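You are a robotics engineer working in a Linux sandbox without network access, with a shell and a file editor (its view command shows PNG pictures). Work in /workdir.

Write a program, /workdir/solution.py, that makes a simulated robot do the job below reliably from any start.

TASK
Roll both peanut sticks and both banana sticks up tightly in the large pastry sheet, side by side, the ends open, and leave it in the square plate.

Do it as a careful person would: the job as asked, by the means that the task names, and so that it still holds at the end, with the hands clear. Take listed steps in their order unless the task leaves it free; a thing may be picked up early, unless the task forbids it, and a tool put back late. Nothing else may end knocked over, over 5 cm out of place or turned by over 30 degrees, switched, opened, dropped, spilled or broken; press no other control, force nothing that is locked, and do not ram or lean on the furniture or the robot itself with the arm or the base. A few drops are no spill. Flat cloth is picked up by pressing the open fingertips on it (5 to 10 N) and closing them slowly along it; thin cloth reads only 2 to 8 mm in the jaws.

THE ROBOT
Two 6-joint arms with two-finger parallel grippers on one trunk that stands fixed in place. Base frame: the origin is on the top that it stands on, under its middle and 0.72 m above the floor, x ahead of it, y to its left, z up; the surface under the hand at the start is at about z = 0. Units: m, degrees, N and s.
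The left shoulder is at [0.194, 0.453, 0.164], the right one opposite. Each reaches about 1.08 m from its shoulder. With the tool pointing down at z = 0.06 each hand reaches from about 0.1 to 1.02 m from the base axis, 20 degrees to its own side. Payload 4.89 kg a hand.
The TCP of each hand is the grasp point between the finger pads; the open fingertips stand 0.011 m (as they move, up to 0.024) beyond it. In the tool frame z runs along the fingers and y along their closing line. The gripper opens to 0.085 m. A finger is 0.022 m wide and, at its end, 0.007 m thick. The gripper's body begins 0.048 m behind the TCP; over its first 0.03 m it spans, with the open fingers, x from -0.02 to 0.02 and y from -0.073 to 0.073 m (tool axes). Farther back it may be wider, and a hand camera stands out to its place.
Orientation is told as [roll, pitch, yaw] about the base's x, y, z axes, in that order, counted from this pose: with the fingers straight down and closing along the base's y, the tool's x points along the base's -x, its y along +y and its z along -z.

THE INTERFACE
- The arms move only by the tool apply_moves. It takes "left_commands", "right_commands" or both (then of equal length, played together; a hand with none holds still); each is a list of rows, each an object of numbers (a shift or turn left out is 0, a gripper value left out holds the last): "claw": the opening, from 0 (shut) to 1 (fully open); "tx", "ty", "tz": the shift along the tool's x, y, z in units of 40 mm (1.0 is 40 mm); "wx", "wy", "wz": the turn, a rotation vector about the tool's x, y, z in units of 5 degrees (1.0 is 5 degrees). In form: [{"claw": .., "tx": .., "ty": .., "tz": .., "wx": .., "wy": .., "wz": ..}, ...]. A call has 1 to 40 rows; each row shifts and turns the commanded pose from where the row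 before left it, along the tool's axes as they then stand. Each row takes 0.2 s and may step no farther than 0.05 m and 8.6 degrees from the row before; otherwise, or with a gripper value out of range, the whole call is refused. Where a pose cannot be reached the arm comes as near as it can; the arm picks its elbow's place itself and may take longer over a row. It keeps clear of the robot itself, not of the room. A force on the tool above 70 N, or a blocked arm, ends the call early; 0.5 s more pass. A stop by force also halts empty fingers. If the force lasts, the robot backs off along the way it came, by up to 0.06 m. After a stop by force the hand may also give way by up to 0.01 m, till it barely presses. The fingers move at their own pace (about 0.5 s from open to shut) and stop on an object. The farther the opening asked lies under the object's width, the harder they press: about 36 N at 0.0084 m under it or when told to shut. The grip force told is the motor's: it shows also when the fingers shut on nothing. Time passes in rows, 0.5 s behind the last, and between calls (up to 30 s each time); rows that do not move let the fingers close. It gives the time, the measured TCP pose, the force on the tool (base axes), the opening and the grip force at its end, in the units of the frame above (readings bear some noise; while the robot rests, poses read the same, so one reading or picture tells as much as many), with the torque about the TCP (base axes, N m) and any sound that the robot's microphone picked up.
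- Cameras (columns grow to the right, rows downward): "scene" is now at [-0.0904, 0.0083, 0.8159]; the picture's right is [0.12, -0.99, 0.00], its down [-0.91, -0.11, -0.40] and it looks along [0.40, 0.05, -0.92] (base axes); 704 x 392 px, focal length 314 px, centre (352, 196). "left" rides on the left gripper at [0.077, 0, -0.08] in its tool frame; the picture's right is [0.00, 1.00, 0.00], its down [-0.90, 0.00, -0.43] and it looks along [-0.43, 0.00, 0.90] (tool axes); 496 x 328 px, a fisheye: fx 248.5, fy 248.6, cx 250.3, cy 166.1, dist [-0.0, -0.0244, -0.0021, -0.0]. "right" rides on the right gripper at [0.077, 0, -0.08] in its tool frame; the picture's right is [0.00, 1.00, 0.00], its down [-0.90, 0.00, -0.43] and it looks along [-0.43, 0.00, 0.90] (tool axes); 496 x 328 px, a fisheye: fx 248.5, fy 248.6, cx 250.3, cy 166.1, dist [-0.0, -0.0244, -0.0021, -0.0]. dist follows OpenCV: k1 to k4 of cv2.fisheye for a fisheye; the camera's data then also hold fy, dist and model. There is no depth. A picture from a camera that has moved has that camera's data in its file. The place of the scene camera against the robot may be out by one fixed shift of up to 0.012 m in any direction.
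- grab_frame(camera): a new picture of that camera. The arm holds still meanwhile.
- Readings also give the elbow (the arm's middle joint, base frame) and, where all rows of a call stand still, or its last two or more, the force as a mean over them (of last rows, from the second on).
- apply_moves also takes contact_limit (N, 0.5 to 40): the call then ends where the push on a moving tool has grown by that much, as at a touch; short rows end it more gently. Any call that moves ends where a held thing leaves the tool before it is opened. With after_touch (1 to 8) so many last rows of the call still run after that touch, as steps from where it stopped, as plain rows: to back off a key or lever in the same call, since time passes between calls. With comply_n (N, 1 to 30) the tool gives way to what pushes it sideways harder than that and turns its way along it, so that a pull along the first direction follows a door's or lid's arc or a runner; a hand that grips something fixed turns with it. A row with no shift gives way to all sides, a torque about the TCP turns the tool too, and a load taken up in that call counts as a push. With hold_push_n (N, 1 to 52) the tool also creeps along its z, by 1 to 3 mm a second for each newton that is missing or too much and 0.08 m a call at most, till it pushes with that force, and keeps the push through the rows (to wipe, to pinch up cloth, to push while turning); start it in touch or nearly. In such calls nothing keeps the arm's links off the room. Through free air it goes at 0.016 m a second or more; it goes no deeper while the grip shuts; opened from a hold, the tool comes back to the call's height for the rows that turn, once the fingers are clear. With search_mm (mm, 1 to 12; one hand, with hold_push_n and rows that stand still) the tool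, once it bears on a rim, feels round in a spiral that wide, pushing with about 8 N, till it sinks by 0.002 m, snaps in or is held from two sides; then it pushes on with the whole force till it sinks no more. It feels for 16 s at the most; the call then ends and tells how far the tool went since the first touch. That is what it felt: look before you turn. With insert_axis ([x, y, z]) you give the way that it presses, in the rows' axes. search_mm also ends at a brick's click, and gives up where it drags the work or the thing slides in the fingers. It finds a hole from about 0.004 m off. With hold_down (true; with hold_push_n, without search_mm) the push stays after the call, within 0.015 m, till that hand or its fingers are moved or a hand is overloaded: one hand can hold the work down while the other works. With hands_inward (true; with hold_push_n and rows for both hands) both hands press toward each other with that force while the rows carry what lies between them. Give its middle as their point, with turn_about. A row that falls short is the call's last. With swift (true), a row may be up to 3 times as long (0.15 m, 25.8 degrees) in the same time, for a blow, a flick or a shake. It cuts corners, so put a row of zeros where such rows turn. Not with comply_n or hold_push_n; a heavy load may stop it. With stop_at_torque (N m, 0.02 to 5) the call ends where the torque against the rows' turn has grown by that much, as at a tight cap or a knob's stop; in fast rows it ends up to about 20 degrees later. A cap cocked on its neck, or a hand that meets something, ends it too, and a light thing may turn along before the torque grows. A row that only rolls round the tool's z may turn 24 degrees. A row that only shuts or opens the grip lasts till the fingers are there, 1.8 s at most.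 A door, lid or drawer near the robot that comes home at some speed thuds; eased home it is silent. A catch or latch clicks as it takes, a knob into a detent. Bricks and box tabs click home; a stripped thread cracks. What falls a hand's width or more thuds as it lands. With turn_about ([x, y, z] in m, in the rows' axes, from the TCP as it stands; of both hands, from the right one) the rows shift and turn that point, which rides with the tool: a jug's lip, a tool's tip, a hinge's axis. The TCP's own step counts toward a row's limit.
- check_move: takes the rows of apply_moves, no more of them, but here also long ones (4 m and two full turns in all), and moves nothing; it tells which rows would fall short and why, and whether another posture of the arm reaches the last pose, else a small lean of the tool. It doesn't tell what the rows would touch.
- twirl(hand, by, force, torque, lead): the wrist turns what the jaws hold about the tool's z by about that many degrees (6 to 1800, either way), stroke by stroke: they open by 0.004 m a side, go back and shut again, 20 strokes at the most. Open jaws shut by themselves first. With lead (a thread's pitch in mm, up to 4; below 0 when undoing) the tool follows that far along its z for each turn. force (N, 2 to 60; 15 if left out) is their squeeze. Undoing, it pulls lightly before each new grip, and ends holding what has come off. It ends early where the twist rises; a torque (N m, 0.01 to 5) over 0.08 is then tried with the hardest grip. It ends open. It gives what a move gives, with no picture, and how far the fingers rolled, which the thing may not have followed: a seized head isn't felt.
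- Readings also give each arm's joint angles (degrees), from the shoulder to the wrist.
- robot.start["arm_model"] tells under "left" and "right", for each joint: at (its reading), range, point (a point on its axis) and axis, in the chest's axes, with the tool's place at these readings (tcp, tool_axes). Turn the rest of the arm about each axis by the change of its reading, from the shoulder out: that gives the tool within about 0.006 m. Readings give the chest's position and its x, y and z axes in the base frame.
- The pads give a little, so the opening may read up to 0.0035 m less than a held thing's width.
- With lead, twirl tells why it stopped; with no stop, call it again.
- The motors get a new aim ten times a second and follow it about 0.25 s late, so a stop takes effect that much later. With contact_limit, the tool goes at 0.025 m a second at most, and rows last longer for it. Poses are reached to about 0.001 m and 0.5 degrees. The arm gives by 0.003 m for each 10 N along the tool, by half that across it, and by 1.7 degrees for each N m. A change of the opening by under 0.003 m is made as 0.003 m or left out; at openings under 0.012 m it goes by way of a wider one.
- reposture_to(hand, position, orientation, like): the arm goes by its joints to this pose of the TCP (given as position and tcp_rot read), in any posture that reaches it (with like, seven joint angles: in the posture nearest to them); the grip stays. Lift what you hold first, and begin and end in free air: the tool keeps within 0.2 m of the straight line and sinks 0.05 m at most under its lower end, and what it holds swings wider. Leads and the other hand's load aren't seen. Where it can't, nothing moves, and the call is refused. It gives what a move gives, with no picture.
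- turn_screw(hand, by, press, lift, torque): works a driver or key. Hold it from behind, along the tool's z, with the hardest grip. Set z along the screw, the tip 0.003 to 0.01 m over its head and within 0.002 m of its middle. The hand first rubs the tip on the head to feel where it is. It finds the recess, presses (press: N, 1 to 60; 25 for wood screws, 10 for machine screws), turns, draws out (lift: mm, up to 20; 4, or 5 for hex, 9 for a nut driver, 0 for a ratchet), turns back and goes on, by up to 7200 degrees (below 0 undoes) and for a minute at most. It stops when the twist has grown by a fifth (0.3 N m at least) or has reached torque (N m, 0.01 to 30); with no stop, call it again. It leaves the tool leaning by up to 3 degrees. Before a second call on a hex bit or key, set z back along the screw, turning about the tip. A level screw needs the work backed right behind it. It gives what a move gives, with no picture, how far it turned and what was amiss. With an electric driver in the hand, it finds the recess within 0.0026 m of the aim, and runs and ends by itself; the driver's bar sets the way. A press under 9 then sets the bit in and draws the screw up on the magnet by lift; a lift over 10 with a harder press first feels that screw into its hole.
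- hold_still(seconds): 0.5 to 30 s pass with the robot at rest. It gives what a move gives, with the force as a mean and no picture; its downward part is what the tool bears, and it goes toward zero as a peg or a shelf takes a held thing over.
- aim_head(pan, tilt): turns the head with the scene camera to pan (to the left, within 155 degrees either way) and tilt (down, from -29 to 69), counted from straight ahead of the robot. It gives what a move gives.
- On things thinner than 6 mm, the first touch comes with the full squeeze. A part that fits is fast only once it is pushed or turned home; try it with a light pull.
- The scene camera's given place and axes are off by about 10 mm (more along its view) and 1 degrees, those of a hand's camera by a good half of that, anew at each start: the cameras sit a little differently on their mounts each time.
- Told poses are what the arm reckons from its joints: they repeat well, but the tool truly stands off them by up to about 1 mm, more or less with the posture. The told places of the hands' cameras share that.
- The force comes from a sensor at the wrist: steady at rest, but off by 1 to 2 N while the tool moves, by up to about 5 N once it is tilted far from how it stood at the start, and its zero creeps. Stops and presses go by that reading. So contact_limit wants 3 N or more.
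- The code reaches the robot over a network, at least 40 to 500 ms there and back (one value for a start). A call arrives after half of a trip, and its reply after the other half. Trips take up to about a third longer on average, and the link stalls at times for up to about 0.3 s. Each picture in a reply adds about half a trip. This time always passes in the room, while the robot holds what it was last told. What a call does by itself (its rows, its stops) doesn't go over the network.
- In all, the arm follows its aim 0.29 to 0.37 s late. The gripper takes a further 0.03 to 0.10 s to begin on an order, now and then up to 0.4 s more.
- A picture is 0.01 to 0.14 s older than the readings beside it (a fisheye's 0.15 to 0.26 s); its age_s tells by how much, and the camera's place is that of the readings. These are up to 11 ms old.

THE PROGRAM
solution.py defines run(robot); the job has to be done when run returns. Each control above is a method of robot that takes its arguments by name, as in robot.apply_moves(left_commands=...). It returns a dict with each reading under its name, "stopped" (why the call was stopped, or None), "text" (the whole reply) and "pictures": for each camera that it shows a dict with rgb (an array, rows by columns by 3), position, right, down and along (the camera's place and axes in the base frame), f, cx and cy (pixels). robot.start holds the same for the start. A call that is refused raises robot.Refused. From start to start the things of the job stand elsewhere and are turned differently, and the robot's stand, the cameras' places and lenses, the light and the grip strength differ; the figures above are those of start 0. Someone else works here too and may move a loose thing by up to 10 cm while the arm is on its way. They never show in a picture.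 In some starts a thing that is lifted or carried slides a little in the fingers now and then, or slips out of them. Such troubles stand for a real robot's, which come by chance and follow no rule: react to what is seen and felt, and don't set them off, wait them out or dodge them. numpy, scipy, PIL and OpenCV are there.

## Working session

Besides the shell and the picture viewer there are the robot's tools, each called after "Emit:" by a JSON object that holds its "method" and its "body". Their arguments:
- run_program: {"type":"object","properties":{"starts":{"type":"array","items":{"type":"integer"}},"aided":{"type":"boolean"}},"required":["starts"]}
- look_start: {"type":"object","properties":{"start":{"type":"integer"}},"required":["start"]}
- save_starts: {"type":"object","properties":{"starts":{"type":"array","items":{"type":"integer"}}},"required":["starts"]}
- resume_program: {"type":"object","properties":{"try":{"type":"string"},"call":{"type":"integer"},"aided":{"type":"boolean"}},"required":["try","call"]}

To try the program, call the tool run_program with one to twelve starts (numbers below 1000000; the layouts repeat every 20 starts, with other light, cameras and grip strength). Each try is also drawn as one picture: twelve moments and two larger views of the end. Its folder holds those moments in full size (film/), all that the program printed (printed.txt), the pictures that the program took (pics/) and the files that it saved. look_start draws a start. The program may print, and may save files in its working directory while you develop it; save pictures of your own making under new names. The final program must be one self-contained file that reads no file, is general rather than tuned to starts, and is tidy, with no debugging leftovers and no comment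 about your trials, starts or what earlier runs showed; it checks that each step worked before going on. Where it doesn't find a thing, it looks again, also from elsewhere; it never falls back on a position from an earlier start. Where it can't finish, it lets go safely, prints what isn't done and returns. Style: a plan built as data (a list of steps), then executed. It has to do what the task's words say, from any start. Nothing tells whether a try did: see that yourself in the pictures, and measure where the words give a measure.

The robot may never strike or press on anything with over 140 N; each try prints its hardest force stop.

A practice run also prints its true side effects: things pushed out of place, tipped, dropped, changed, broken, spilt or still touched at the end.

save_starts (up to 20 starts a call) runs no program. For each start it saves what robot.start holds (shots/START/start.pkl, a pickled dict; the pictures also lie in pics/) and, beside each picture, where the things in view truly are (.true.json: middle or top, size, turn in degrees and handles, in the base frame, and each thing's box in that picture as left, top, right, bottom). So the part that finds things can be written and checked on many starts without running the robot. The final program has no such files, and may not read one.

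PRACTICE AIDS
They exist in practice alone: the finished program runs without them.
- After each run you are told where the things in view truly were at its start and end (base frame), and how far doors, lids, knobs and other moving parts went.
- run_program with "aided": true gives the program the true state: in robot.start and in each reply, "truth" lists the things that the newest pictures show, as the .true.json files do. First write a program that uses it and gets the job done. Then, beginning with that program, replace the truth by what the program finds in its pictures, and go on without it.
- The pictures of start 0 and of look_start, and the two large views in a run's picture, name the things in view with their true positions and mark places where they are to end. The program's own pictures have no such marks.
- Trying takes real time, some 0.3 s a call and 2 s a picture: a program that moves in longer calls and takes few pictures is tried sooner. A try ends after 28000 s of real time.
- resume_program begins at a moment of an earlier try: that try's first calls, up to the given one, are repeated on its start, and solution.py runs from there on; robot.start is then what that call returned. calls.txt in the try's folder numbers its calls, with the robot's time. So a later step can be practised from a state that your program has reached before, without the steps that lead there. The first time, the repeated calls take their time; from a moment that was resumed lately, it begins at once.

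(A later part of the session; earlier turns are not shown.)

```bash
cd /workdir && sed -i '447s/for moves in range(3)/for _ in range(3)/' dev/s/d_job.py && cat dev/s/d_job.py | head -330
```

```text
# --------------------------------------------------------------------------------------------- job

# How far the two flaps reach from the pile's middle, whether its top is bare and whether a stick lies beside it.
Wrap = namedtuple('Wrap', 'outer inner bare fallen')


def side_by_side(sticks):
    """The rectangle around two sticks that lie so that one grip takes both, else None."""
    first, second = sticks
    skew = nearest(second.yaw - first.yaw, 0)
    pair = Box((first.centre + second.centre) / 2, nearest(first.yaw + skew / 2, 0), STICK_LENGTH, 0)
    along, across = pair.local(first.centre)
    if abs(skew) > 16 or abs(along) > 4 or abs(across) > 28 or abs(first.centre[2] - second.centre[2]) > 2:
        return None
    return pair._replace(width=2 * abs(across) + STICK_WIDTH + 11 * sin(abs(skew)))


class Job:
    """What is known about the work, and the steps. A step looks, acts and raises Failed if it didn't work."""

    def __init__(self, robot):
        self.robot = robot
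        self.hand = Hand(robot, 'left')
        self.attempt = 0
        self.board = self.plate = self.sheet = self.pile = self.roll = self.landing = None
        self.has_lip = False
        self.stick_places = {}
        self.stiffness = 4.3  # of the jaws in N/mm; measured when they first shut on the sheet

    # ---- looking

    def search(self, what, finder, point, distance, yaw):
        """Look at a point, and again from other sides and from higher up, until the finder succeeds."""
        for aside, swing, farther in ((0, 0, 0), (30, -25, 25), (-30, 20, 25), (0, 0, 110), (0, -70, 110)):
            view = self.hand.look_at(point + aside * heading(yaw + 90), distance + farther, yaw + swing)
            found = view and finder(view)
            if found:
                return found
        raise Failed(f'{what} is not to be seen')

    def scene_views(self):
        """Pictures from the head, each read as it is and as if it had a warm or a cool cast."""
        for pan in (None, 0, 35, -35):
            reply = self.robot.start
            if pan is not None:
                self.robot.aim_head(pan=pan, tilt=60)
                reply = self.robot.grab_frame(camera='scene')
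                self.robot.aim_head(**HEAD_ASIDE)
            for warmth in (1.0, 1.2, 0.8):
                yield View(reply['pictures']['scene'], warmth=warmth)

    def see_sheet(self):
        """Measure the board and the spread sheet, whose yaw points to its lip, counted as if that lay flat.

        Returns whether the other end shows a lip.
        """
        def finder(view):
            chart = Chart(view, self.board.centre, BOARD, 260)
            board = find_board(chart, self.board)
            sheet = board and find_sheet(chart, board.centre, self.sheet.yaw if self.has_lip else board.yaw + 60)
            return sheet and (board, *sheet)

        self.board, sheet, rear, front = self.search('the sheet', finder, self.board.point(0, -30), 165, self.board.yaw)
        if self.has_lip and rear and not front:
            sheet = sheet._replace(yaw=sheet.yaw + 180)
        folded = np.clip(SHEET_LENGTH - sheet.length, 0, LIP_LOSS * self.has_lip)
        self.sheet = sheet._replace(centre=sheet.point(folded / 2), length=sheet.length + folded)
        return rear

    def overhang(self, end):
        return -self.board.local(end)[1] - self.board.width / 2

    def plain_end(self):
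        return self.sheet.point(-self.sheet.length / 2)

    def see_sticks(self, kind, near, count=2):
        """So many sticks of a kind, the nearest to a point, from close above them if they lie together."""
        def on_pile(bar):
            return SHEET + STICK_WIDTH if kind == 'banana' and self.pile and self.pile.outside(bar.centre) < 2 else None

        def finder(view):
            sticks = find_sticks(Chart(view, near, near[2] + STICK_SIGHT, 330), kind, on_pile)
            return len(sticks) >= count and sorted(sticks, key=lambda stick: apart(stick.centre, near))[:count]

        for _ in range(3):
            sticks = self.search(f'a {kind} stick', finder, near, 110, self.board.yaw / 2)
            middle = np.mean([stick.centre for stick in sticks], 0)
            if apart(middle, near) < 25:
                break
            near = middle
        return sticks

    def see_pile(self):
        """How the pastry lies round the pile."""
        def finder(view):
            chart = Chart(view, self.pile.centre, PILE_TOP - 3)
            outline = pastry_outline(chart, self.pile.centre)
            if outline is None:
                return None
            along, across = self.pile.local(outline)
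            low, high = np.percentile(across[abs(along) < 25], [10, 90])
            along, across = self.pile.local(chart.places)
            filling = chart.mask('peanut', 'banana') & (abs(along) < 35)
            fallen = filling & (abs(across) > 22) & (low < across) & (across < high)
            return Wrap(-low, high, filling[(abs(along) < 35) & (abs(across) < 11)].mean() > 0.6, fallen.sum() > 650)

        return self.search('the pastry', finder, self.pile.centre, 140, self.pile.yaw)

    def see_end(self, side):
        """How far from the pile's middle the sheet ends on the lip's side (1) or on the other (-1)."""
        def finder(view):
            outline = pastry_outline(Chart(view, self.pile.centre, BOARD - 1), self.pile.centre)
            along, across = np.zeros((2, 0)) if outline is None else self.pile.local(outline)
            edge = abs(across[(abs(along) < 14) & (side * across > 0)])
            return len(edge) > 10 and np.median(edge[edge > edge.max() - 12])

        return self.search("the sheet's end", finder, self.pile.point(0, 70 * side), 140, self.pile.yaw)

    def see_roll(self):
        """The roll's outline. The middle of its filling counts as known, unless the roll lies elsewhere now."""
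        def finder(view):
            return find_roll(Chart(view, near.centre, near.centre[2] + 30, 330), near.centre, 260)

        near = self.roll
        for _ in range(3):
            roll = self.search('a closed roll', finder, near.centre, 140, nearest(near.yaw, -30))
            ground = BOARD if self.board.outside(roll.centre) < 10 else FLOOR * (self.plate.outside(roll.centre) < 0)
            roll = roll._replace(centre=raised(roll.centre, ground), yaw=nearest(roll.yaw, near.yaw))
            if apart(roll.centre, near.centre) < 25:
                break
            near = roll
        if apart(roll.centre, self.roll.centre) > 15 or abs(roll.yaw - self.roll.yaw) > 12:
            self.roll = roll
        return roll

    def clear_of(self, outline):
        """How far from the roll's middle the near and the far finger pass its outline."""
        if outline.width > OPEN + 15:
            raise Failed('the roll lies too wide open for the jaws')
        offset = self.roll.local(outline.centre)[1]
        return np.clip(outline.width / 2 + 6 + np.array([-offset, offset]), 28, OPEN / 2)

    # ---- handling

    def squeeze(self, opening, forces, narrowest):
        """Close on something until the jaws press within the given forces; returns the opening."""
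        hand = self.hand
        hand.set_jaws(opening)
        for _ in range(6):
            if hand.width < narrowest:
                raise Failed('the jaws close too far')
            if forces[0] <= hand.grip <= forces[1]:
                return opening
            opening += np.clip((hand.grip - np.mean(forces)) / self.stiffness, -1.3, 1.5)
            hand.set_jaws(opening + 5, opening)  # the jaws make no small steps
        raise Failed('the jaws found no gentle hold')

    def shut_on_sheet(self, *way):
        """Follow a way that ends with the jaws shut, and make sure that the sheet is between them."""
        self.hand.move(*way)
        if not self.hand.holds() or self.hand.width > 6:
            raise Failed('the jaws did not get the sheet')
        self.stiffness = np.clip(self.hand.grip / 8.4, 2, 6)

    def try_lift(self):
        """Raise what the jaws hold a little, and set it down again if it slips."""
        held = self.hand.aim
        self.hand.move(held._replace(position=held.position + 8 * UP, rows=2))
        if not self.hand.holds():
            self.hand.move(held._replace(rows=2))
            raise Failed('the fingers slip')

    def descend(self, aim, slack=np.inf):
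        """Lower the hand to the aim. A touch within the slack above it ends the way; returns by how much."""
        if self.hand.move(aim._replace(pace=5.0), contact_limit=9):
            return 0.0
        early = self.hand.aim.position[2] - aim.position[2] + 1.5
        if early > slack:
            raise Failed('something is in the way of the fingers')
        return early

    def shift_sticks(self, kind, count, bundle, goal):
        """Take one stick or a pair, which the jaws push together, and lay it down at the goal."""
        hand, width = self.hand, count * STICK_WIDTH
        wide = min(OPEN, bundle.width + 9)
        nearer = nearest(bundle.yaw, goal.yaw)
        lifted = raised(bundle.centre, max(bundle.centre[2], goal.centre[2]) + 45)
        for yaw, lean in product((nearer, nearest(nearer + 180, -50, 360)), (20, 28, 36, 44)):
            high = corners_at(lifted, yaw, lean, wide)
            over = corners_at(goal.centre + 42 * UP, goal.yaw, lean, wide)
            if hand.reaches(*hand.route(high), corners_at(bundle.centre, yaw, lean, wide), high, over):
                break
        else:
            raise Failed('the sticks are out of reach')
        hand.move(*hand.route(high), corners_at(bundle.centre + 24 * UP, yaw, lean, wide))
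        low = bundle.centre + 2.2 * UP
        low = low + self.descend(corners_at(low, yaw, lean, wide), 9) * UP
        openings = np.linspace(wide - 4, width + 2.5, int((wide - width) / 4.6) + 1)
        hand.move(*(corners_at(low, yaw, lean, opening) for opening in openings))
        opening = self.squeeze(count * STICK_GRIP[kind], (1.5, 6.5), width - 3)
        if hand.width > width + 3:
            raise Failed('the sticks lie askew in the jaws')
        self.try_lift()

        def above_goal(height, opening, **timing):
            return corners_at(goal.centre + height * UP, goal.yaw, lean, opening, **timing)

        hand.move(corners_at(lifted, yaw, lean, opening, pace=15), above_goal(42, opening))
        height = 2.7 + self.descend(above_goal(2.7, opening))
        hand.move(above_goal(height, width + 6, rows=3), above_goal(52, width + 6, pace=15))

    def pair_up(self, kind, sticks):
        """Bring two sticks that lie apart next to each other on the free part of the sheet."""
        slots = [Box(raised(self.plain_end() + distance * heading(self.sheet.yaw), SHEET), self.sheet.yaw - 90, 0, 0)
                 for distance in (32, 60)]
        sticks = sorted(sticks, key=lambda stick: apart(stick.centre, slots[0].centre))
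        slots.sort(key=lambda slot: -apart(slot.centre, sticks[1].centre))
        for stick, slot in zip(sticks, slots):
            stick, = self.see_sticks(kind, stick.centre, 1)
            self.shift_sticks(kind, 1, stick._replace(width=STICK_WIDTH + 4), slot)
        self.stick_places[kind] = (slots[0].centre + slots[1].centre) / 2

    def drag_sheet(self, point, yaw, shift, angle):
        """Press two fingertips on the sheet at a point, and move and turn it with them."""
        hand, point = self.hand, raised(point, SHEET)
        yaw = nearest(yaw, -45 - angle / 2)
        pose = partial(tips_at, axes=pointing(yaw), opening=50)
        hand.move(*hand.route(pose(point + 45 * UP)), pose(point + 5 * UP, pace=25), pose(point - 1.7 * UP, rows=2))
        start, rows = hand.aim, max(2, abs(angle) / 24)
        hand.move(*(Aim(start.position + shift * part, turn(UP, angle * part) @ start.axes, 50, rows, 3.0)
                    for part in (1 / 3, 2 / 3, 1)), hold_push_n=6)
        hand.move(tips_at(point + shift + 40 * UP, pointing(yaw + angle), 50, pace=20))

    def slide_sheet(self, goal, angle):
        """Move the sheet by its middle to the goal, and turn it."""
        middle, shift = self.sheet.centre, raised(goal - self.sheet.centre, 0)
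        if abs(angle) > 45:  # one turn, about the point that stays in place, does both
            middle, shift = middle + shift / 2 + np.cross(UP, shift) / 2 * cos(angle / 2) / sin(angle / 2), 0 * shift
        lag = np.clip(0.2 * angle, -6.5, 6.5)  # of the sheet behind the fingers
        self.drag_sheet(middle, self.sheet.yaw + 90, shift, angle + lag)
        self.sheet = self.sheet._replace(yaw=self.sheet.yaw + angle)

    def pull_sheet(self, distance):
        """Move the sheet lengthwise by its leading end, so that it does not buckle."""
        lead = self.sheet.point(60 * np.sign(distance))
        self.drag_sheet(lead, self.sheet.yaw, distance * heading(self.sheet.yaw), 0)

    def smooth_sheet(self):
        """Stretch ripples out: one fingertip holds the sheet's middle and the other pulls toward the lip."""
        hand, span = self.hand, 60
        section = Section(self.sheet.point(self.sheet.length / 2 - LIP_LOSS - 17 - span), self.sheet.yaw)
        tips = partial(section.at, 0, finger=-1)
        openings = np.arange(span, min(OPEN, span + SHEET_LENGTH - self.sheet.length + 9), 4)
        hand.move(*hand.route(tips(SHEET + 45, span)), tips(SHEET + 5, span, pace=25), tips(SHEET - 1.7, span, rows=2))
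        hand.move(*(tips(SHEET - 1.7, opening, rows=2) for opening in openings), hold_push_n=6)
        hand.move(tips(SHEET + 40, openings[-1], pace=20))

    def scoop(self, end, yaw):
        """Slip one finger under the hanging end, lift it and shut the jaws on it; returns the plane of that move."""
        section = Section(end + min(0.7 + 1.5 * self.attempt, 3.5) * heading(yaw), yaw)  # deeper at each attempt
        hand, under = self.hand, partial(section.at, finger=-1)
        hand.move(*hand.route(section.at(5, 70, 24, -10)), under(-8, 30, 24, -20), under(-7, 8, 24, -20, pace=20))
        self.shut_on_sheet(under(-7, 2.3, 24, -20, rows=2), under(1.7, 2.4, 24, -20, rows=4), under(2.8, 5.5, 24, -23),
                           under(5.2, 9.2, 24, -27), under(8.5, 13.5, 24, -31), under(11.5, 16, 24, -35),
                           *(under(12, 16, opening, -35) for opening in (18, 12, 6, 0, 0)))
        return section

    def pinch_lip(self, end, yaw):
        """Shut the upright jaws on the root of the standing lip; returns the plane of that move."""
        section, z = Section(end, yaw), SHEET + 2 - 0.7 * self.attempt
        closing = ((12.5, 18), (13, 11), (14, 5), (LIP, 0), (LIP, 0))
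        self.shut_on_sheet(*self.hand.route(section.at(12, 60, 26)), section.at(12, 30, 26),
                           section.at(12, z, 26, rows=3),
                           *(section.at(distance, z, opening) for distance, opening in closing))
        return section

    def pluck(self, end, yaw):
        """Push an end that lies flat into a loop with one finger and shut on that; returns the plane of that move."""
        section = Section(end, yaw)
        hand, outer = self.hand, partial(section.at, finger=-1)
        hand.move(*hand.route(outer(-4, 60, 40, -4)), outer(-4, 14, 40, -4), outer(-4, BOARD, 40, -4, rows=2))
        hand.move(hand.aim._replace(position=hand.aim.position + 12 * heading(yaw), rows=4), hold_push_n=3)
        closing = ((8, 40), (10, 30), (12, 20), (14, 12), (16, 7), (18, 3), (LOOP, 0), (LOOP, 0))
        self.shut_on_sheet(*(outer(distance, SHEET + 0.7, opening) for distance, opening in closing))
        return section

    def wind(self, section, held, top, tilt):
        """Swing the end that is held at that distance up and round the pile, as far as it reaches, and let go."""
        hand = self.hand
        side = section.distance(self.pile.centre) - STICK_WIDTH
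        radius = side - held
        way = [section.at(side - radius * cos(angle), SHEET + radius * sin(angle), 0, tilt * (1 - angle / 88))
               for angle in (12, 24, 36, 48, 60, 72, 88)]
        radius = max(radius - (top - SHEET - 1), 12)  # from here on it bends round the pile's upper edge
        z = top + np.clip(34.5 - radius, 4, 8.5)  # the lower finger has to clear the pile
        last = np.degrees(np.arccos((z - top) / radius))
        distance = side + radius * sin(last)
        for tilt in (60, 52, 45, 39, 33, 26, 20, 14, 8):
            if hand.reaches(section.at(side, 70, 0), section.at(distance + 3, z, 0, tilt + 1)):
                break
        way += [section.at(side + radius * sin(angle), top + radius * cos(angle), 0, tilt * angle / last)
                for angle in np.linspace(0, last, 9)[1:]]
        hand.move(*way)
        away = [section.at(distance, z, opening, tilt, 1) for opening in (7, 14)]
        if tilt > 40:
            away += [section.at(distance + 16 * sin(tilt - 10), z + 16 * cos(tilt - 10), 14, tilt - 5, 1, rows=3),
                     section.at(distance + 10, 75, 14)]
        else:
            away += [section.at(distance - 8, z + 13, 28, tilt / 2, -1, rows=3),
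                     section.at(distance - 8, 66, 40, 0, -1, rows=3)]
        hand.move(*away)

    def clasp_roll(self, section, z, near, far, slack=0.0):
        """Come down on both sides of the roll, at those distances, and close the jaws on it loosely."""
        middle, wide = (far - near) / 2, near + far
        self.hand.move(*self.hand.route(section.at(middle, 60, wide)), section.at(middle, 48, wide))
        z += self.descend(section.at(middle, z, wide), slack)
        parts = np.linspace(1, 0, int((wide - LOOSE) / 4) + 1)[1:]
        self.hand.move(*(section.at(middle * part, z, LOOSE + (wide - LOOSE) * part) for part in parts),
                       section.at(0, z, LOOSE))
        return z

    def release_roll(self, section, z):
        """Open so wide that no finger brushes the flap up, and rise."""
        self.hand.move(section.at(0, z, 46), section.at(2, z, 60, rows=2), section.at(2, 60, 60, pace=16))

    def let_go(self):
        """Set down what the jaws carry, open them and rise clear."""
```

```bash
cd /workdir && tail -n +331 dev/s/d_job.py; cat dev/s/hook.py; dev/b.sh
```

```text
        hand = self.hand
        if hand.holds() and hand.width > 8 and hand.aim.position[2] > 60:
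            hand.move(hand.aim._replace(position=raised(hand.aim.position, 25), pace=5.0), contact_limit=5)
        opening = max(hand.aim.opening, hand.width) + (25 if self.roll else 8)
        loose = hand.aim._replace(opening=min(OPEN, opening), rows=2)
        hand.move(loose, loose._replace(position=raised(loose.position, max(loose.position[2], 110)), pace=15.0))

    # ---- the steps

    def take_position(self):
        """Bring the left hand in over the table and swing the right arm round out of its way."""
        x, y, z = self.hand.aim.position
        places = []
        if y > 720:  # beyond the screen that stands beside the table: clear its rail and go over it
            y = max(y, 990) if z < 380 else y
            places = [(x, y, z), (x, y, 470)]
        places += [(420, 500, 470 if places else max(z, 260)), (380, 250, 260)]
        self.robot.aim_head(**HEAD_ASIDE)
        right = Hand(self.robot, 'right')
        right.move(Aim(np.array([280, -190, 340]), pointing(-20)),
                   *(Aim([60, -420, 340] + 285 * heading(angle), pointing(-20)) for angle in range(65, 146, 20)))
        self.hand.move(*(Aim(np.array(place, float), pointing(0)) for place in places))

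    def survey(self):
        """Find the board and the plate, and calibrate the hand's camera on the board."""
        for view in self.scene_views():
            self.board = spot_board(Chart(view, [380, 0], BOARD, 450))
            self.plate = find_plate(Chart(view, [380, 0], RIM, 450))
            if self.board and self.plate:
                break
        else:
            raise Failed('the board and the plate are not to be seen')
        rough = self.board

        def finder(view):
            view.warmth *= warmth_of(Chart(view, rough.centre, BOARD), rough) or 1
            board = spot_board(Chart(view, rough.centre, BOARD, 260))
            return board and (board, view.warmth)

        self.hand.warmth = 1.0
        board, self.hand.warmth = self.search('the board', finder, rough.centre, 215, rough.yaw)
        views = []
        for aside, swing, z in ((0, -180, 190), (0, -90, 150), (-55, 0, 170), (55, 0, 200)):
            aim = Aim(raised(board.point(0, aside), z + 15 * self.attempt), pointing(board.yaw + swing))
            if self.hand.reaches(*self.hand.route(aim)):
                views.append(self.hand.look_from(aim))
        result = calibrate(views, board.centre)
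        if result is None:
            raise Failed('the views of the board do not agree')
        self.hand.mount, self.board = result

    def find_filling(self):
        """Note roughly where the sticks lie, looking round the board if need be."""
        for azimuth, distance in ((90, 55), (90, 150), (45, 150), (-90, 120), (-45, 150), (0, 100)):
            point = self.board.centre + distance * heading(self.board.yaw + azimuth)
            view = self.hand.look_at(point, 190, self.board.yaw)
            for kind in ('banana', 'peanut') if view else ():
                near = self.stick_places.get('banana', point)  # loose peanuts elsewhere can look like a stick
                sticks = find_sticks(Chart(view, point, FLOOR + STICK_SIGHT, 330), kind, lambda bar: None)
                if kind == 'peanut':
                    sticks = [stick for stick in sticks if apart(stick.centre, near) < 150 + 100 * self.attempt]
                sticks.sort(key=lambda stick: (stick.centre[2] != FLOOR, apart(stick.centre, near)))
                if len(sticks) >= 2:
                    self.stick_places.setdefault(kind, (sticks[0].centre + sticks[1].centre) / 2)
                if kind not in self.stick_places:
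                    break
            if len(self.stick_places) == 2:
                return
        raise Failed('the sticks are not all to be seen')

    def lay_sheet(self):
        """Slide the sheet until it lies across the board with a plain end hanging over the right edge."""
        smoothings = 2 * self.has_lip
        for slides in range(9):
            self.see_sheet()
            end = self.plain_end()
            angle = nearest(self.board.yaw + 90 - self.sheet.yaw, -60, 360)
            excess = self.overhang(end) - OVERHANG
            allowed = 1 if slides < 4 else 1.6
            if abs(angle) > 135:  # in the board's middle, where no corner droops far enough to catch on the edge
                self.slide_sheet(self.board.centre, angle)
            elif abs(self.board.local(end)[0]) > 14 * allowed or abs(angle) > (4 if self.has_lip else 7) * allowed:
                length = min(self.sheet.length, SHEET_LENGTH)
                self.slide_sheet(self.board.point(0, (length - self.board.width) / 2 - OVERHANG), angle)
            elif smoothings and self.sheet.length < SHEET_LENGTH - 2.5:
                smoothings -= 1
                self.smooth_sheet()
            elif not -2.5 < excess < 3.5 * allowed:
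                self.pull_sheet(excess + SHEET_LAG * np.sign(excess))
            else:
                return
        raise Failed('the sheet does not follow the fingers')

    def crimp_lip(self):
        """Fold the hanging end up so that it stays standing and can be gripped from above later."""
        if self.attempt:
            self.lay_sheet()
        if self.has_lip:
            return
        section = self.scoop(self.plain_end(), self.sheet.yaw)
        self.hand.move(section.at(14, 17, 0, -18, rows=3), section.at(15, 15, 0, rows=3),
                       section.at(15, BOARD, 0, rows=3), section.at(15, BOARD, 0, rows=2))
        held = self.hand.holds()
        self.hand.move(*(section.at(15, 10, opening) for opening in (0, 10, 26, 26)), section.at(15, 60, 26, rows=3))
        if not (held and self.see_sheet()):
            raise Failed('the lip did not stay up' if held else 'the sheet slipped out of the jaws')
        self.has_lip, self.sheet = True, self.sheet._replace(yaw=self.sheet.yaw + 180)

    def lay_pair(self, kind, layer):
        """Lay both sticks of a kind side by side across the sheet, as the pile's lower or upper layer."""
        if layer == 0:
            if self.attempt:
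                self.see_sheet()
            centre = self.sheet.point(self.sheet.length / 2 - INNER_FLAP - STICK_WIDTH)
            self.pile = Box(raised(centre, SHEET), nearest(self.sheet.yaw + 90, 0), STICK_LENGTH, 2 * STICK_WIDTH)
        goal = self.pile._replace(centre=self.pile.centre + layer * STICK_WIDTH * UP)
        for _ in range(3):
            sticks = self.see_sticks(kind, self.stick_places[kind])
            self.stick_places[kind] = (sticks[0].centre + sticks[1].centre) / 2
            pair = side_by_side(sticks)
            if pair is None:
                self.pair_up(kind, sticks)
                continue
            along, across = goal.local(pair.centre)
            if abs(along) < 7 and abs(across) < 4.5 and pair.width < 42 and abs(nearest(pair.yaw - goal.yaw, 0)) < 7:
                return
            self.shift_sticks(kind, 2, pair, goal)
            self.stick_places[kind] = goal.centre
        raise Failed(f'the {kind} sticks do not lie on the pile yet')

    def press_pile(self, shift=0.0):
        """Press the pile together from both sides, and slide it, and the sheet with it, that far across itself."""
        hand, at, z = self.hand, Section(self.pile.centre, self.pile.yaw + 90).at, SHEET + 2.5
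        opening = 2 * STICK_WIDTH - 0.6
        hand.move(*hand.route(at(0, 50, 45)))
        self.descend(at(0, z, 45), 0)
        hand.move(at(0, z, 40), at(0, z, 36))
        hand.move(at(0, z, opening, rows=3))
        width = hand.width
        hand.move(at(shift, z, opening, pace=3.0), at(shift, z, 39, rows=2), at(shift, 60, 39, pace=16))
        self.pile = self.pile._replace(centre=self.pile.point(0, shift))
        if abs(width - 2 * STICK_WIDTH) > 3.5:
            raise Failed('the sticks do not lie close together')

    def wind_inner_flap(self):
        """Take the sheet by its lip and wind that end over the pile."""
        if self.attempt and self.see_pile().fallen:
            self.lay_pair('banana', 1)
            self.press_pile()
        reach = self.see_end(1)
        if reach < 55:  # it has bunched up beside the pile
            section = Section(self.pile.centre, self.pile.yaw + 90)
            self.release_roll(section, self.clasp_roll(section, SHEET + 3, 24, reach + 5))
        elif self.attempt < 2:
            unfolded = np.clip(INNER_FLAP + STICK_WIDTH, reach, reach + LIP)
            self.wind(self.pinch_lip(self.pile.point(0, unfolded), self.pile.yaw - 90), LIP, PILE_TOP, 0)
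        else:
            self.wind(self.pluck(self.pile.point(0, reach), self.pile.yaw - 90), LOOP, PILE_TOP, 0)
        wrap = self.see_pile()
        if wrap.inner > 40 or wrap.fallen or wrap.bare and reach >= 55:
            raise Failed('the inner flap does not lie over the sticks')

    def wind_outer_flap(self):
        """Take the hanging end and wind it round the pile and the inner flap."""
        if self.attempt and self.see_pile().fallen:
            raise Failed('a stick has left the pile')
        reach = self.see_end(-1)
        excess = self.overhang(self.pile.point(0, -reach)) - OVERHANG
        if reach > 85 and abs(excess) > (2 if self.attempt else 4):
            self.press_pile(excess)
            reach = self.see_end(-1)
        end, yaw = self.pile.point(0, -reach), self.pile.yaw + 90
        if self.overhang(end) > 5 and self.attempt < 3:
            self.wind(self.scoop(end, yaw), LIP + 0.5, PILE_TOP + 1, -35)
        elif reach > 55:
            self.wind(self.pluck(end, yaw), LOOP, PILE_TOP + 1, 0)
        wrap = self.see_pile()
        if wrap.outer > 36 or wrap.bare or wrap.fallen:
            raise Failed('the outer flap does not lie round the roll')
        self.roll = self.pile._replace(centre=raised(self.pile.centre, BOARD))

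    def close_roll(self):
        """Should the inner flap have fallen open meanwhile, wind it on the outside."""
        if self.see_pile().inner > 48:
            self.roll = self.roll._replace(yaw=self.pile.yaw + 180)
            self.wind_inner_flap()

    def tighten(self):
        """Wipe the outer flap down near both ends of the roll, without a squeeze that would push the sticks out."""
        near, far, slack = (*self.clear_of(self.see_roll()), 12) if self.attempt else (31, WIPE, 0)
        for along in (-40, 40):
            section, z = Section(self.roll.point(along), self.roll.yaw + 90), self.roll.centre[2] + 4
            if self.hand.reaches(*self.hand.route(section.at(-3, 60, 56)), section.at(0, z, 36)):
                self.release_roll(section, self.clasp_roll(section, z, near, far, slack))

    def choose_landing(self):
        """Find a place in the plate's well that keeps clear of what lies there already."""
        def finder(view):
            plate = find_plate(Chart(view, self.plate.centre, RIM, 280))
            return plate and (plate, plate_contents(Chart(view, plate.centre, FLOOR + 5), plate))

        self.plate, contents = self.search('the plate', finder, self.plate.centre, 230, -30)
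        centre, yaw = self.plate.centre, -45
        if len(contents):
            yaw = nearest(bearing(contents.mean(0) - centre) + 90, -30)
            gaps = Box(centre, yaw, 0, 0).local(contents)[1]
            centre = centre - np.sign(gaps.mean()) * np.clip(48 - abs(gaps).min(), 0, 16) * heading(yaw + 90)
        self.landing = Box(centre, yaw, 0, 0)

    def in_plate(self, roll):
        return apart(roll.centre, self.plate.centre) < 30

    def carry_roll(self, opening):
        """Carry the roll to its landing place, following the plate if that has been moved, and set it down."""
        hand = self.hand
        way = [hand.aim._replace(position=hand.aim.position + 40 * UP, rows=3)]
        for z in (60, 150, 60, 150):
            over = Section(self.landing.centre, self.landing.yaw + 90).at(0, z, opening)
            hand.move(*way, over, over)
            way = []
            plate = find_plate(Chart(hand.look(), self.plate.centre, RIM, 300))
            if plate and apart(plate.centre, self.plate.centre) < 15:
                break
            if plate:
                self.landing = self.landing._replace(centre=self.landing.centre + plate.centre - self.plate.centre)
                self.plate = self.plate._replace(centre=plate.centre)
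        self.roll = self.landing
        section = Section(self.landing.centre, self.landing.yaw + 90)
        z = FLOOR + ROLL_HOLD - 0.2
        hand.move(section.at(0, 40, opening))
        self.release_roll(section, z + self.descend(section.at(0, z, opening)))

    def serve(self):
        """Clasp the roll in the middle, which also presses the outer flap home, and put it in the plate."""
        outline = self.see_roll()
        if self.in_plate(outline):
            return
        section = Section(self.roll.centre, self.roll.yaw + 90)
        near, far = self.clear_of(outline)
        self.clasp_roll(section, self.roll.centre[2] + ROLL_HOLD, near, far if self.attempt else WIPE, 12)
        opening = self.squeeze(ROLL_WIDTH - 5.5 / self.stiffness, (2.2, 11), ROLL_WIDTH - 3.5)  # more makes it buckle
        self.try_lift()
        taken_from = self.roll
        self.carry_roll(opening)
        try:
            outline = self.see_roll()
        except Failed:
            self.roll = taken_from  # it may have slipped out on the way, so the next look is back there
            raise
        if not self.in_plate(outline):
            raise Failed('the roll does not lie in the plate')

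    def inspect(self):
        """Make sure that the roll has stayed closed, and else tighten it again."""
        if self.attempt:
            self.tighten()
        if self.see_roll().width > WIDEST_ROLL:
            raise Failed('the roll has come open')


# -------------------------------------------------------------------------------------------- plan

Step = namedtuple('Step', 'title action arguments attempts')

PLAN = [
    Step('bring the arms into position', Job.take_position, (), 1),
    Step('find the board and the plate', Job.survey, (), 3),
    Step('find the sticks', Job.find_filling, (), 2),
    Step('lay the sheet across the board', Job.lay_sheet, (), 2),
    Step('crimp a lip into the hanging end', Job.crimp_lip, (), 4),
    Step('turn the sheet round', Job.lay_sheet, (), 2),
    Step('lay the peanut sticks on the sheet', Job.lay_pair, ('peanut', 0), 4),
    Step('lay the banana sticks on them', Job.lay_pair, ('banana', 1), 4),
    Step('press the sticks together', Job.press_pile, (), 2),
    Step('wind the inner flap round the sticks', Job.wind_inner_flap, (), 5),
    Step('wind the outer flap round them', Job.wind_outer_flap, (), 4),
    Step('close the roll on both sides', Job.close_roll, (), 4),
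    Step('tighten the roll', Job.tighten, (), 2),
    Step('find room in the plate', Job.choose_landing, (), 2),
    Step('put the roll in the plate', Job.serve, (), 5),
    Step('leave the roll tightly closed', Job.inspect, (), 3),
]


def carry_out(job, step):
    """Try a step until it works; after each failure the hand lets go and rises."""
    for job.attempt in range(step.attempts):
        try:
            step.action(job, *step.arguments)
            return True
        except (Failed, job.robot.Refused) as trouble:
            print(f'Could not {step.title}: {trouble}.')
        try:
            job.let_go()
        except (Failed, job.robot.Refused) as trouble:
            print(f'Could not draw back: {trouble}.')
    return False


def run(robot):
    job = Job(robot)
    for number, step in enumerate(PLAN):
        if not carry_out(job, step):
            print('Not done: ' + '; '.join(step.title for step in PLAN[number:]) + '.')
            return
    print('The roll lies in the plate.')


# ======== development hooks
import builtins, pickle, sys, traceback, time
_LOG = open('log.txt', 'w')
np.set_printoptions(suppress=True, precision=1, linewidth=200)
def _log(*a): builtins.print(*a, file=_LOG, flush=True)
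def print(*a): _log('!!', *a); builtins.print(*a)
def _who(): 
    f = sys._getframe(2); o = []
    while f and f.f_code.co_name not in ('carry_out', 'run') and len(o) < 9:
        if not f.f_code.co_name.startswith(('_', '<')): o.append(f.f_code.co_name)
        f = f.f_back
    return o[0] + ('<' + o[-1] if len(o) > 1 else '') if o else ''
def _fmt(v):
    if isinstance(v, Box): return f'B({v.centre[0]:.1f},{v.centre[1]:.1f},{v.centre[2]:.0f} y{v.yaw:.1f} {v.length:.1f}x{v.width:.1f})'
    if isinstance(v, (list, tuple)): return '[' + ' '.join(map(_fmt, v)) + ']'
    if isinstance(v, np.ndarray): return str(v) if v.size < 9 else f'<{len(v)}>'
    if isinstance(v, (float, np.floating)): return f'{v:.2f}'
    return str(v)
class _Spy:
    def __init__(s, r): s._r = r; s.n = 0; s.start = r.start; s.Refused = r.Refused; s.truth = None
    def __getattr__(s, name):
        f = getattr(s._r, name)
        def call(**k):
            L = f(**k); s.n += 1
            if name == 'apply_moves':
                h = 'left' if 'left_commands' in k else 'right'
                extra = {a: b for a, b in k.items() if 'commands' not in a}
                _log(f"[{s.n}] {sys._getframe(3 if sys._getframe(2).f_code.co_name in ('set_jaws', 'shut_on_sheet') else 2).f_code.co_name} {h[0]}{len(k[h+'_commands'])} t={L['time_s']} p={np.array(L[h+'_position'])*1000} r={L[h+'_tcp_rot']} F={L[h+'_contact_force']} w={L[h+'_width']*1000:.1f} g={L[h+'_finger_force']}", (L['stopped'] or '')[:110], *[l[:200] for l in L['text'].split('\n') if 'short by' in l or 'sound' in l])
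            elif name == 'check_move':
                if 'every row is in reach' not in L['text']: _log(f'[{s.n}] check<{sys._getframe(2).f_code.co_name}', L['text'][:130].replace('\n', ' '))
            elif name == 'grab_frame':
                s.truth = L.get('truth')
                T = s.truth.get('things') if isinstance(s.truth, dict) else s.truth
                o = []
                for t in T or []:
                    if t['name'].endswith('stick'): o.append(f"{t['name'][0]}{np.array(t['centre'])*1000}y{t['yaw']:.0f}" + (f"/{t['tilt']}" if t['tilt'] > 4 else ''))
                    if t['name'].endswith('sheet'): o.append(str(np.round(np.array(t['own_corners']) * 1000).astype(int).tolist()).replace(' ', ''))
                _log(f'[{s.n}] pic', *o)
            return L
        return call
_look = Hand.look
def _look2(self):
    v = _look(self); name = f"v{self.robot.n:03d}_{_job.step}"
    cv2.imwrite(name + '.png', v.picture['rgb'][:, :, ::-1]); pickle.dump((v.picture, self.mount, v.hidden, self.robot.truth), open(name + '.pkl', 'wb'))
    return v
Hand.look = _look2
_search = Job.search
def _search2(self, what, *a):
    r = _search(self, what, *a); _log('    seen', what, _fmt(r)); return r
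Job.search = _search2
_carry = carry_out
def carry_out(job, step):
    global _job
    _job = job; job.step = step.action.__name__
    _log('==', step.title, 'call', job.robot.n)
    pickle.dump({k: (tuple(v) if isinstance(v, Box) else v) for k, v in dict(vars(job), mount=job.hand.mount, warmth=job.hand.warmth).items() if k not in ('robot', 'hand')}, open(f'state{job.robot.n:03d}.pkl', 'wb'))
    r = _carry(job, step)
    if job.step == 'survey': _log('    mount', job.hand.mount, _fmt(job.board), _fmt(job.plate), 'warmth', _fmt(job.hand.warmth))
    if job.step == 'find_filling': _log('    places', job.stick_places)
    if job.step == 'choose_landing': _log('    landing', _fmt(job.landing))
    return r
_run = run
def run(robot):
    try:
        _run(_Spy(robot))
        h = _job.hand
        if _job.roll is not None and _job.step == 'inspect' and _job.in_plate(_job.roll):
            _job.step = 'endview'; az = nearest(_job.roll.yaw, 123); d = heading(az)
            aim = Aim(raised(_job.roll.centre + d * 90, 90), turn(np.cross(UP, d), 20) @ pointing(az + 180))
            if h.reaches(aim): h.look_from(aim)
    except Exception:
        _log(traceback.format_exc()); raise
1321 ../../solution.py
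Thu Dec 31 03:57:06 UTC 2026
```

Emit:
{"method": "run_program", "body": {"starts": [1002,1003,1005,1006,1007,1011,1012,1014,1001,1009,1010,1000]}}

```text
start 1002: the program ran to its end; ended at 326 s after 190 calls; force stops 0; side effects: none; picture: runs/084_start1002/film.png
truly, at the start (base frame, m): plate top [0.48, -0.201, 0.004], turned 90.0 degrees; large pastry sheet middle [0.248, 0.0, 0.008], its own corners [[0.149, 0.063, 0.008], [0.149, -0.062, 0.008], [0.347, -0.062, 0.008], [0.347, 0.063, 0.008]], 100% lying open; peanut stick middle [0.244, 0.286, 0.012], turned 3.0 degrees; peanut stick middle [0.246, 0.245, 0.012], turned 3.0 degrees; banana stick middle [0.248, 0.204, 0.012], turned 3.0 degrees; banana stick middle [0.251, 0.163, 0.012], turned 3.0 degrees; wide bowl middle [0.462, 0.023, 0.041], turned 90.0 degrees; pastry wrapper middle [0.483, 0.01, 0.011], its own corners [[0.51, -0.009, 0.022], [0.496, 0.035, 0.009], [0.455, 0.027, 0.008], [0.466, -0.011, 0.01]], 100% lying open; pastry wrapper middle [0.462, 0.014, 0.01], its own corners [[0.491, 0.004, 0.012], [0.475, 0.04, 0.008], [0.436, 0.027, 0.006], [0.453, -0.016, 0.01]], 100% lying open; pastry wrapper middle [0.469, 0.016, 0.01], its own corners [[0.505, 0.012, 0.014], [0.477, 0.047, 0.006], [0.435, 0.021, 0.006], [0.457, -0.016, 0.01]], 100% lying open; pastry wrapper middle [0.48, 0.016, 0.009], its own corners [[0.514, -0.002, 0.023], [0.493, 0.041, 0.008], [0.448, 0.034, 0.006], [0.462, -0.008, 0.008]], 100% lying open; pastry wrapper middle [0.462, 0.018, 0.009], its own corners [[0.487, 0.001, 0.011], [0.484, 0.044, 0.006], [0.439, 0.032, 0.006], [0.437, -0.007, 0.006]], 100% lying open; pastry wrapper middle [0.466, 0.003, 0.009], its own corners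 [[0.494, -0.014, 0.015], [0.487, 0.025, 0.008], [0.439, 0.019, 0.005], [0.443, -0.019, 0.01]], 100% lying open; pastry wrapper middle [0.498, 0.038, 0.01], its own corners [[0.517, 0.018, 0.02], [0.508, 0.061, 0.027], [0.481, 0.057, 0.004], [0.481, 0.012, 0.004]], 93% lying open; pastry wrapper middle [0.484, 0.023, 0.008], its own corners [[0.517, 0.007, 0.022], [0.499, 0.046, 0.011], [0.452, 0.038, 0.006], [0.464, -0.001, 0.008]], 100% lying open; pastry wrapper middle [0.481, 0.027, 0.007], its own corners [[0.516, 0.016, 0.02], [0.495, 0.056, 0.012], [0.445, 0.035, 0.005], [0.463, 0.0, 0.008]], 100% lying open
truly, at the end (base frame, m): plate top [0.479, -0.201, 0.004], turned 90.0 degrees; large pastry sheet middle [0.476, -0.2, 0.023], its own corners [[0.522, -0.242, 0.04], [0.437, -0.158, 0.041], [0.452, -0.139, 0.022], [0.534, -0.232, 0.024]], 26% lying open; peanut stick middle [0.479, -0.199, 0.013], turned -47.0 degrees; peanut stick middle [0.466, -0.209, 0.013], turned -47.0 degrees; banana stick middle [0.465, -0.209, 0.029], turned -47.0 degrees; square plate middle [0.48, -0.201, 0.018], turned 90.0 degrees; peanut roll middle [0.514, -0.165, 0.009], turned 123.0 degrees; peanut roll middle [0.521, -0.154, 0.009], turned 123.0 degrees; peanut roll middle [0.53, -0.147, 0.009], turned 123.0 degrees; peanut roll middle [0.538, -0.141, 0.011], turned 126.0 degrees; wide bowl middle [0.462, 0.023, 0.041], turned 90.0 degrees; pastry wrapper middle [0.462, 0.014, 0.01], its own corners [[0.491, 0.004, 0.012], [0.475, 0.04, 0.008], [0.436, 0.027, 0.006], [0.453, -0.016, 0.01]], 100% lying open; pastry wrapper middle [0.469, 0.016, 0.01], its own corners [[0.505, 0.012, 0.014], [0.477, 0.047, 0.006], [0.435, 0.021, 0.006], [0.457, -0.016, 0.01]], 100%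 lying open; pastry wrapper middle [0.483, 0.01, 0.011], its own corners [[0.51, -0.009, 0.022], [0.496, 0.035, 0.009], [0.455, 0.027, 0.008], [0.466, -0.011, 0.01]], 100% lying open; pastry wrapper middle [0.48, 0.016, 0.009], its own corners [[0.514, -0.002, 0.023], [0.493, 0.041, 0.008], [0.448, 0.034, 0.006], [0.462, -0.008, 0.008]], 100% lying open; pastry wrapper middle [0.484, 0.023, 0.008], its own corners [[0.517, 0.007, 0.022], [0.499, 0.046, 0.011], [0.452, 0.038, 0.006], [0.464, -0.001, 0.008]], 100% lying open
The roll lies in the plate.

start 1003: the program ran to its end; ended at 232 s after 154 calls; force stops 0; side effects: none; picture: runs/084_start1003/film.png
truly, at the start (base frame, m): plate top [0.48, -0.201, 0.004], turned 90.0 degrees; large pastry sheet middle [0.25, 0.001, 0.008], its own corners [[0.15, 0.062, 0.008], [0.152, -0.063, 0.008], [0.35, -0.06, 0.008], [0.348, 0.065, 0.008]], 100% lying open; peanut stick middle [0.235, 0.275, 0.012], turned 3.0 degrees; peanut stick middle [0.237, 0.234, 0.012], turned 3.0 degrees; banana stick middle [0.24, 0.193, 0.012], turned 3.0 degrees; banana stick middle [0.242, 0.152, 0.012], turned 3.0 degrees; wide bowl middle [0.462, 0.023, 0.041], turned 90.0 degrees; pastry wrapper middle [0.483, 0.01, 0.011], its own corners [[0.51, -0.009, 0.022], [0.496, 0.035, 0.009], [0.455, 0.027, 0.008], [0.466, -0.011, 0.01]], 100% lying open; peanut roll middle [0.619, 0.031, 0.009], turned 106.0 degrees; pastry wrapper middle [0.498, 0.038, 0.01], its own corners [[0.517, 0.018, 0.02], [0.508, 0.061, 0.027], [0.481, 0.057, 0.004], [0.481, 0.012, 0.004]], 93% lying open; pastry wrapper middle [0.48, 0.016, 0.009], its own corners [[0.514, -0.002, 0.023], [0.493, 0.041, 0.008], [0.448, 0.034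, 0.006], [0.462, -0.008, 0.008]], 100% lying open; pastry wrapper middle [0.484, 0.023, 0.008], its own corners [[0.517, 0.007, 0.022], [0.499, 0.046, 0.011], [0.452, 0.038, 0.006], [0.464, -0.001, 0.008]], 100% lying open; pastry wrapper middle [0.475, -0.001, 0.008], its own corners [[0.499, -0.017, 0.019], [0.501, 0.021, 0.006], [0.445, 0.015, 0.005], [0.454, -0.022, 0.01]], 100% lying open; pastry wrapper middle [0.469, 0.016, 0.01], its own corners [[0.505, 0.012, 0.014], [0.477, 0.047, 0.006], [0.435, 0.021, 0.006], [0.457, -0.016, 0.01]], 100% lying open; pastry wrapper middle [0.481, 0.027, 0.007], its own corners [[0.516, 0.016, 0.02], [0.495, 0.056, 0.012], [0.445, 0.035, 0.005], [0.463, 0.0, 0.008]], 100% lying open; pastry wrapper middle [0.466, 0.003, 0.009], its own corners [[0.494, -0.014, 0.015], [0.487, 0.025, 0.008], [0.439, 0.019, 0.005], [0.443, -0.019, 0.01]], 100% lying open
truly, at the end (base frame, m): plate top [0.479, -0.201, 0.004], turned 90.0 degrees; large pastry sheet middle [0.474, -0.202, 0.026], its own corners [[0.502, -0.261, 0.033], [0.42, -0.174, 0.031], [0.45, -0.141, 0.024], [0.533, -0.233, 0.025]], 25% lying open; peanut stick middle [0.479, -0.198, 0.013], turned -46.0 degrees; peanut stick middle [0.467, -0.209, 0.013], turned -46.0 degrees; banana stick middle [0.478, -0.198, 0.029], turned -46.0 degrees; banana stick middle [0.466, -0.208, 0.029], turned -46.0 degrees; square plate middle [0.48, -0.201, 0.018], turned 90.0 degrees; peanut roll middle [0.514, -0.165, 0.009], turned 123.0 degrees; peanut roll middle [0.521, -0.154, 0.009], turned 123.0 degrees; peanut roll middle [0.53, -0.147, 0.009], turned 123.0 degrees; peanut roll middle [0.538, -0.141, 0.011], turned 126.0 degrees; wide bowl middle [0.462, 0.023, 0.041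], turned 90.0 degrees; pastry wrapper middle [0.469, 0.016, 0.01], its own corners [[0.505, 0.012, 0.014], [0.477, 0.047, 0.006], [0.435, 0.021, 0.006], [0.457, -0.016, 0.01]], 100% lying open; pastry wrapper middle [0.483, 0.01, 0.011], its own corners [[0.51, -0.009, 0.022], [0.496, 0.035, 0.009], [0.455, 0.027, 0.008], [0.466, -0.011, 0.01]], 100% lying open; pastry wrapper middle [0.48, 0.016, 0.009], its own corners [[0.514, -0.002, 0.023], [0.493, 0.041, 0.008], [0.448, 0.034, 0.006], [0.462, -0.008, 0.008]], 100% lying open; pastry wrapper middle [0.484, 0.023, 0.008], its own corners [[0.517, 0.007, 0.022], [0.499, 0.046, 0.011], [0.452, 0.038, 0.006], [0.464, -0.001, 0.008]], 100% lying open
The roll lies in the plate.

start 1005: the program ran to its end; ended at 247 s after 155 calls; force stops 0; side effects: none; picture: runs/084_start1005/film.png
truly, at the start (base frame, m): plate top [0.48, -0.151, 0.004], turned 90.0 degrees; large pastry sheet middle [0.249, 0.034, 0.008], its own corners [[0.148, 0.094, 0.008], [0.152, -0.031, 0.008], [0.35, -0.025, 0.008], [0.346, 0.1, 0.008]], 100% lying open; peanut stick middle [0.243, 0.344, 0.012], turned 0.0 degrees; peanut stick middle [0.243, 0.303, 0.012], turned 0.0 degrees; banana stick middle [0.243, 0.262, 0.012], turned 0.0 degrees; banana stick middle [0.243, 0.221, 0.012], turned 0.0 degrees; wide bowl middle [0.462, 0.073, 0.041], turned 90.0 degrees; pastry wrapper middle [0.483, 0.06, 0.011], its own corners [[0.51, 0.041, 0.022], [0.496, 0.085, 0.009], [0.455, 0.077, 0.008], [0.466, 0.039, 0.01]], 100% lying open; pastry wrapper middle [0.466, 0.053, 0.009], its own corners [[0.494, 0.036, 0.015], [0.487, 0.075, 0.008], [0.439, 0.069, 0.005], [0.443, 0.031, 0.01]], 100% lying open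; pastry wrapper middle [0.462, 0.064, 0.01], its own corners [[0.491, 0.054, 0.012], [0.475, 0.09, 0.008], [0.436, 0.077, 0.006], [0.453, 0.034, 0.01]], 100% lying open; pastry wrapper middle [0.469, 0.066, 0.01], its own corners [[0.505, 0.062, 0.014], [0.477, 0.097, 0.006], [0.435, 0.071, 0.006], [0.457, 0.034, 0.01]], 100% lying open; pastry wrapper middle [0.475, 0.049, 0.008], its own corners [[0.499, 0.033, 0.019], [0.501, 0.071, 0.006], [0.445, 0.065, 0.005], [0.454, 0.028, 0.01]], 100% lying open; pastry wrapper middle [0.48, 0.066, 0.009], its own corners [[0.514, 0.048, 0.023], [0.493, 0.091, 0.008], [0.448, 0.084, 0.006], [0.462, 0.042, 0.008]], 100% lying open; pastry wrapper middle [0.462, 0.068, 0.009], its own corners [[0.487, 0.051, 0.011], [0.484, 0.094, 0.006], [0.439, 0.082, 0.006], [0.437, 0.043, 0.006]], 100% lying open; pastry wrapper middle [0.484, 0.073, 0.008], its own corners [[0.517, 0.057, 0.022], [0.499, 0.096, 0.011], [0.452, 0.088, 0.006], [0.464, 0.049, 0.008]], 100% lying open; pastry wrapper middle [0.481, 0.077, 0.007], its own corners [[0.516, 0.066, 0.02], [0.495, 0.106, 0.012], [0.445, 0.085, 0.005], [0.463, 0.05, 0.008]], 100% lying open
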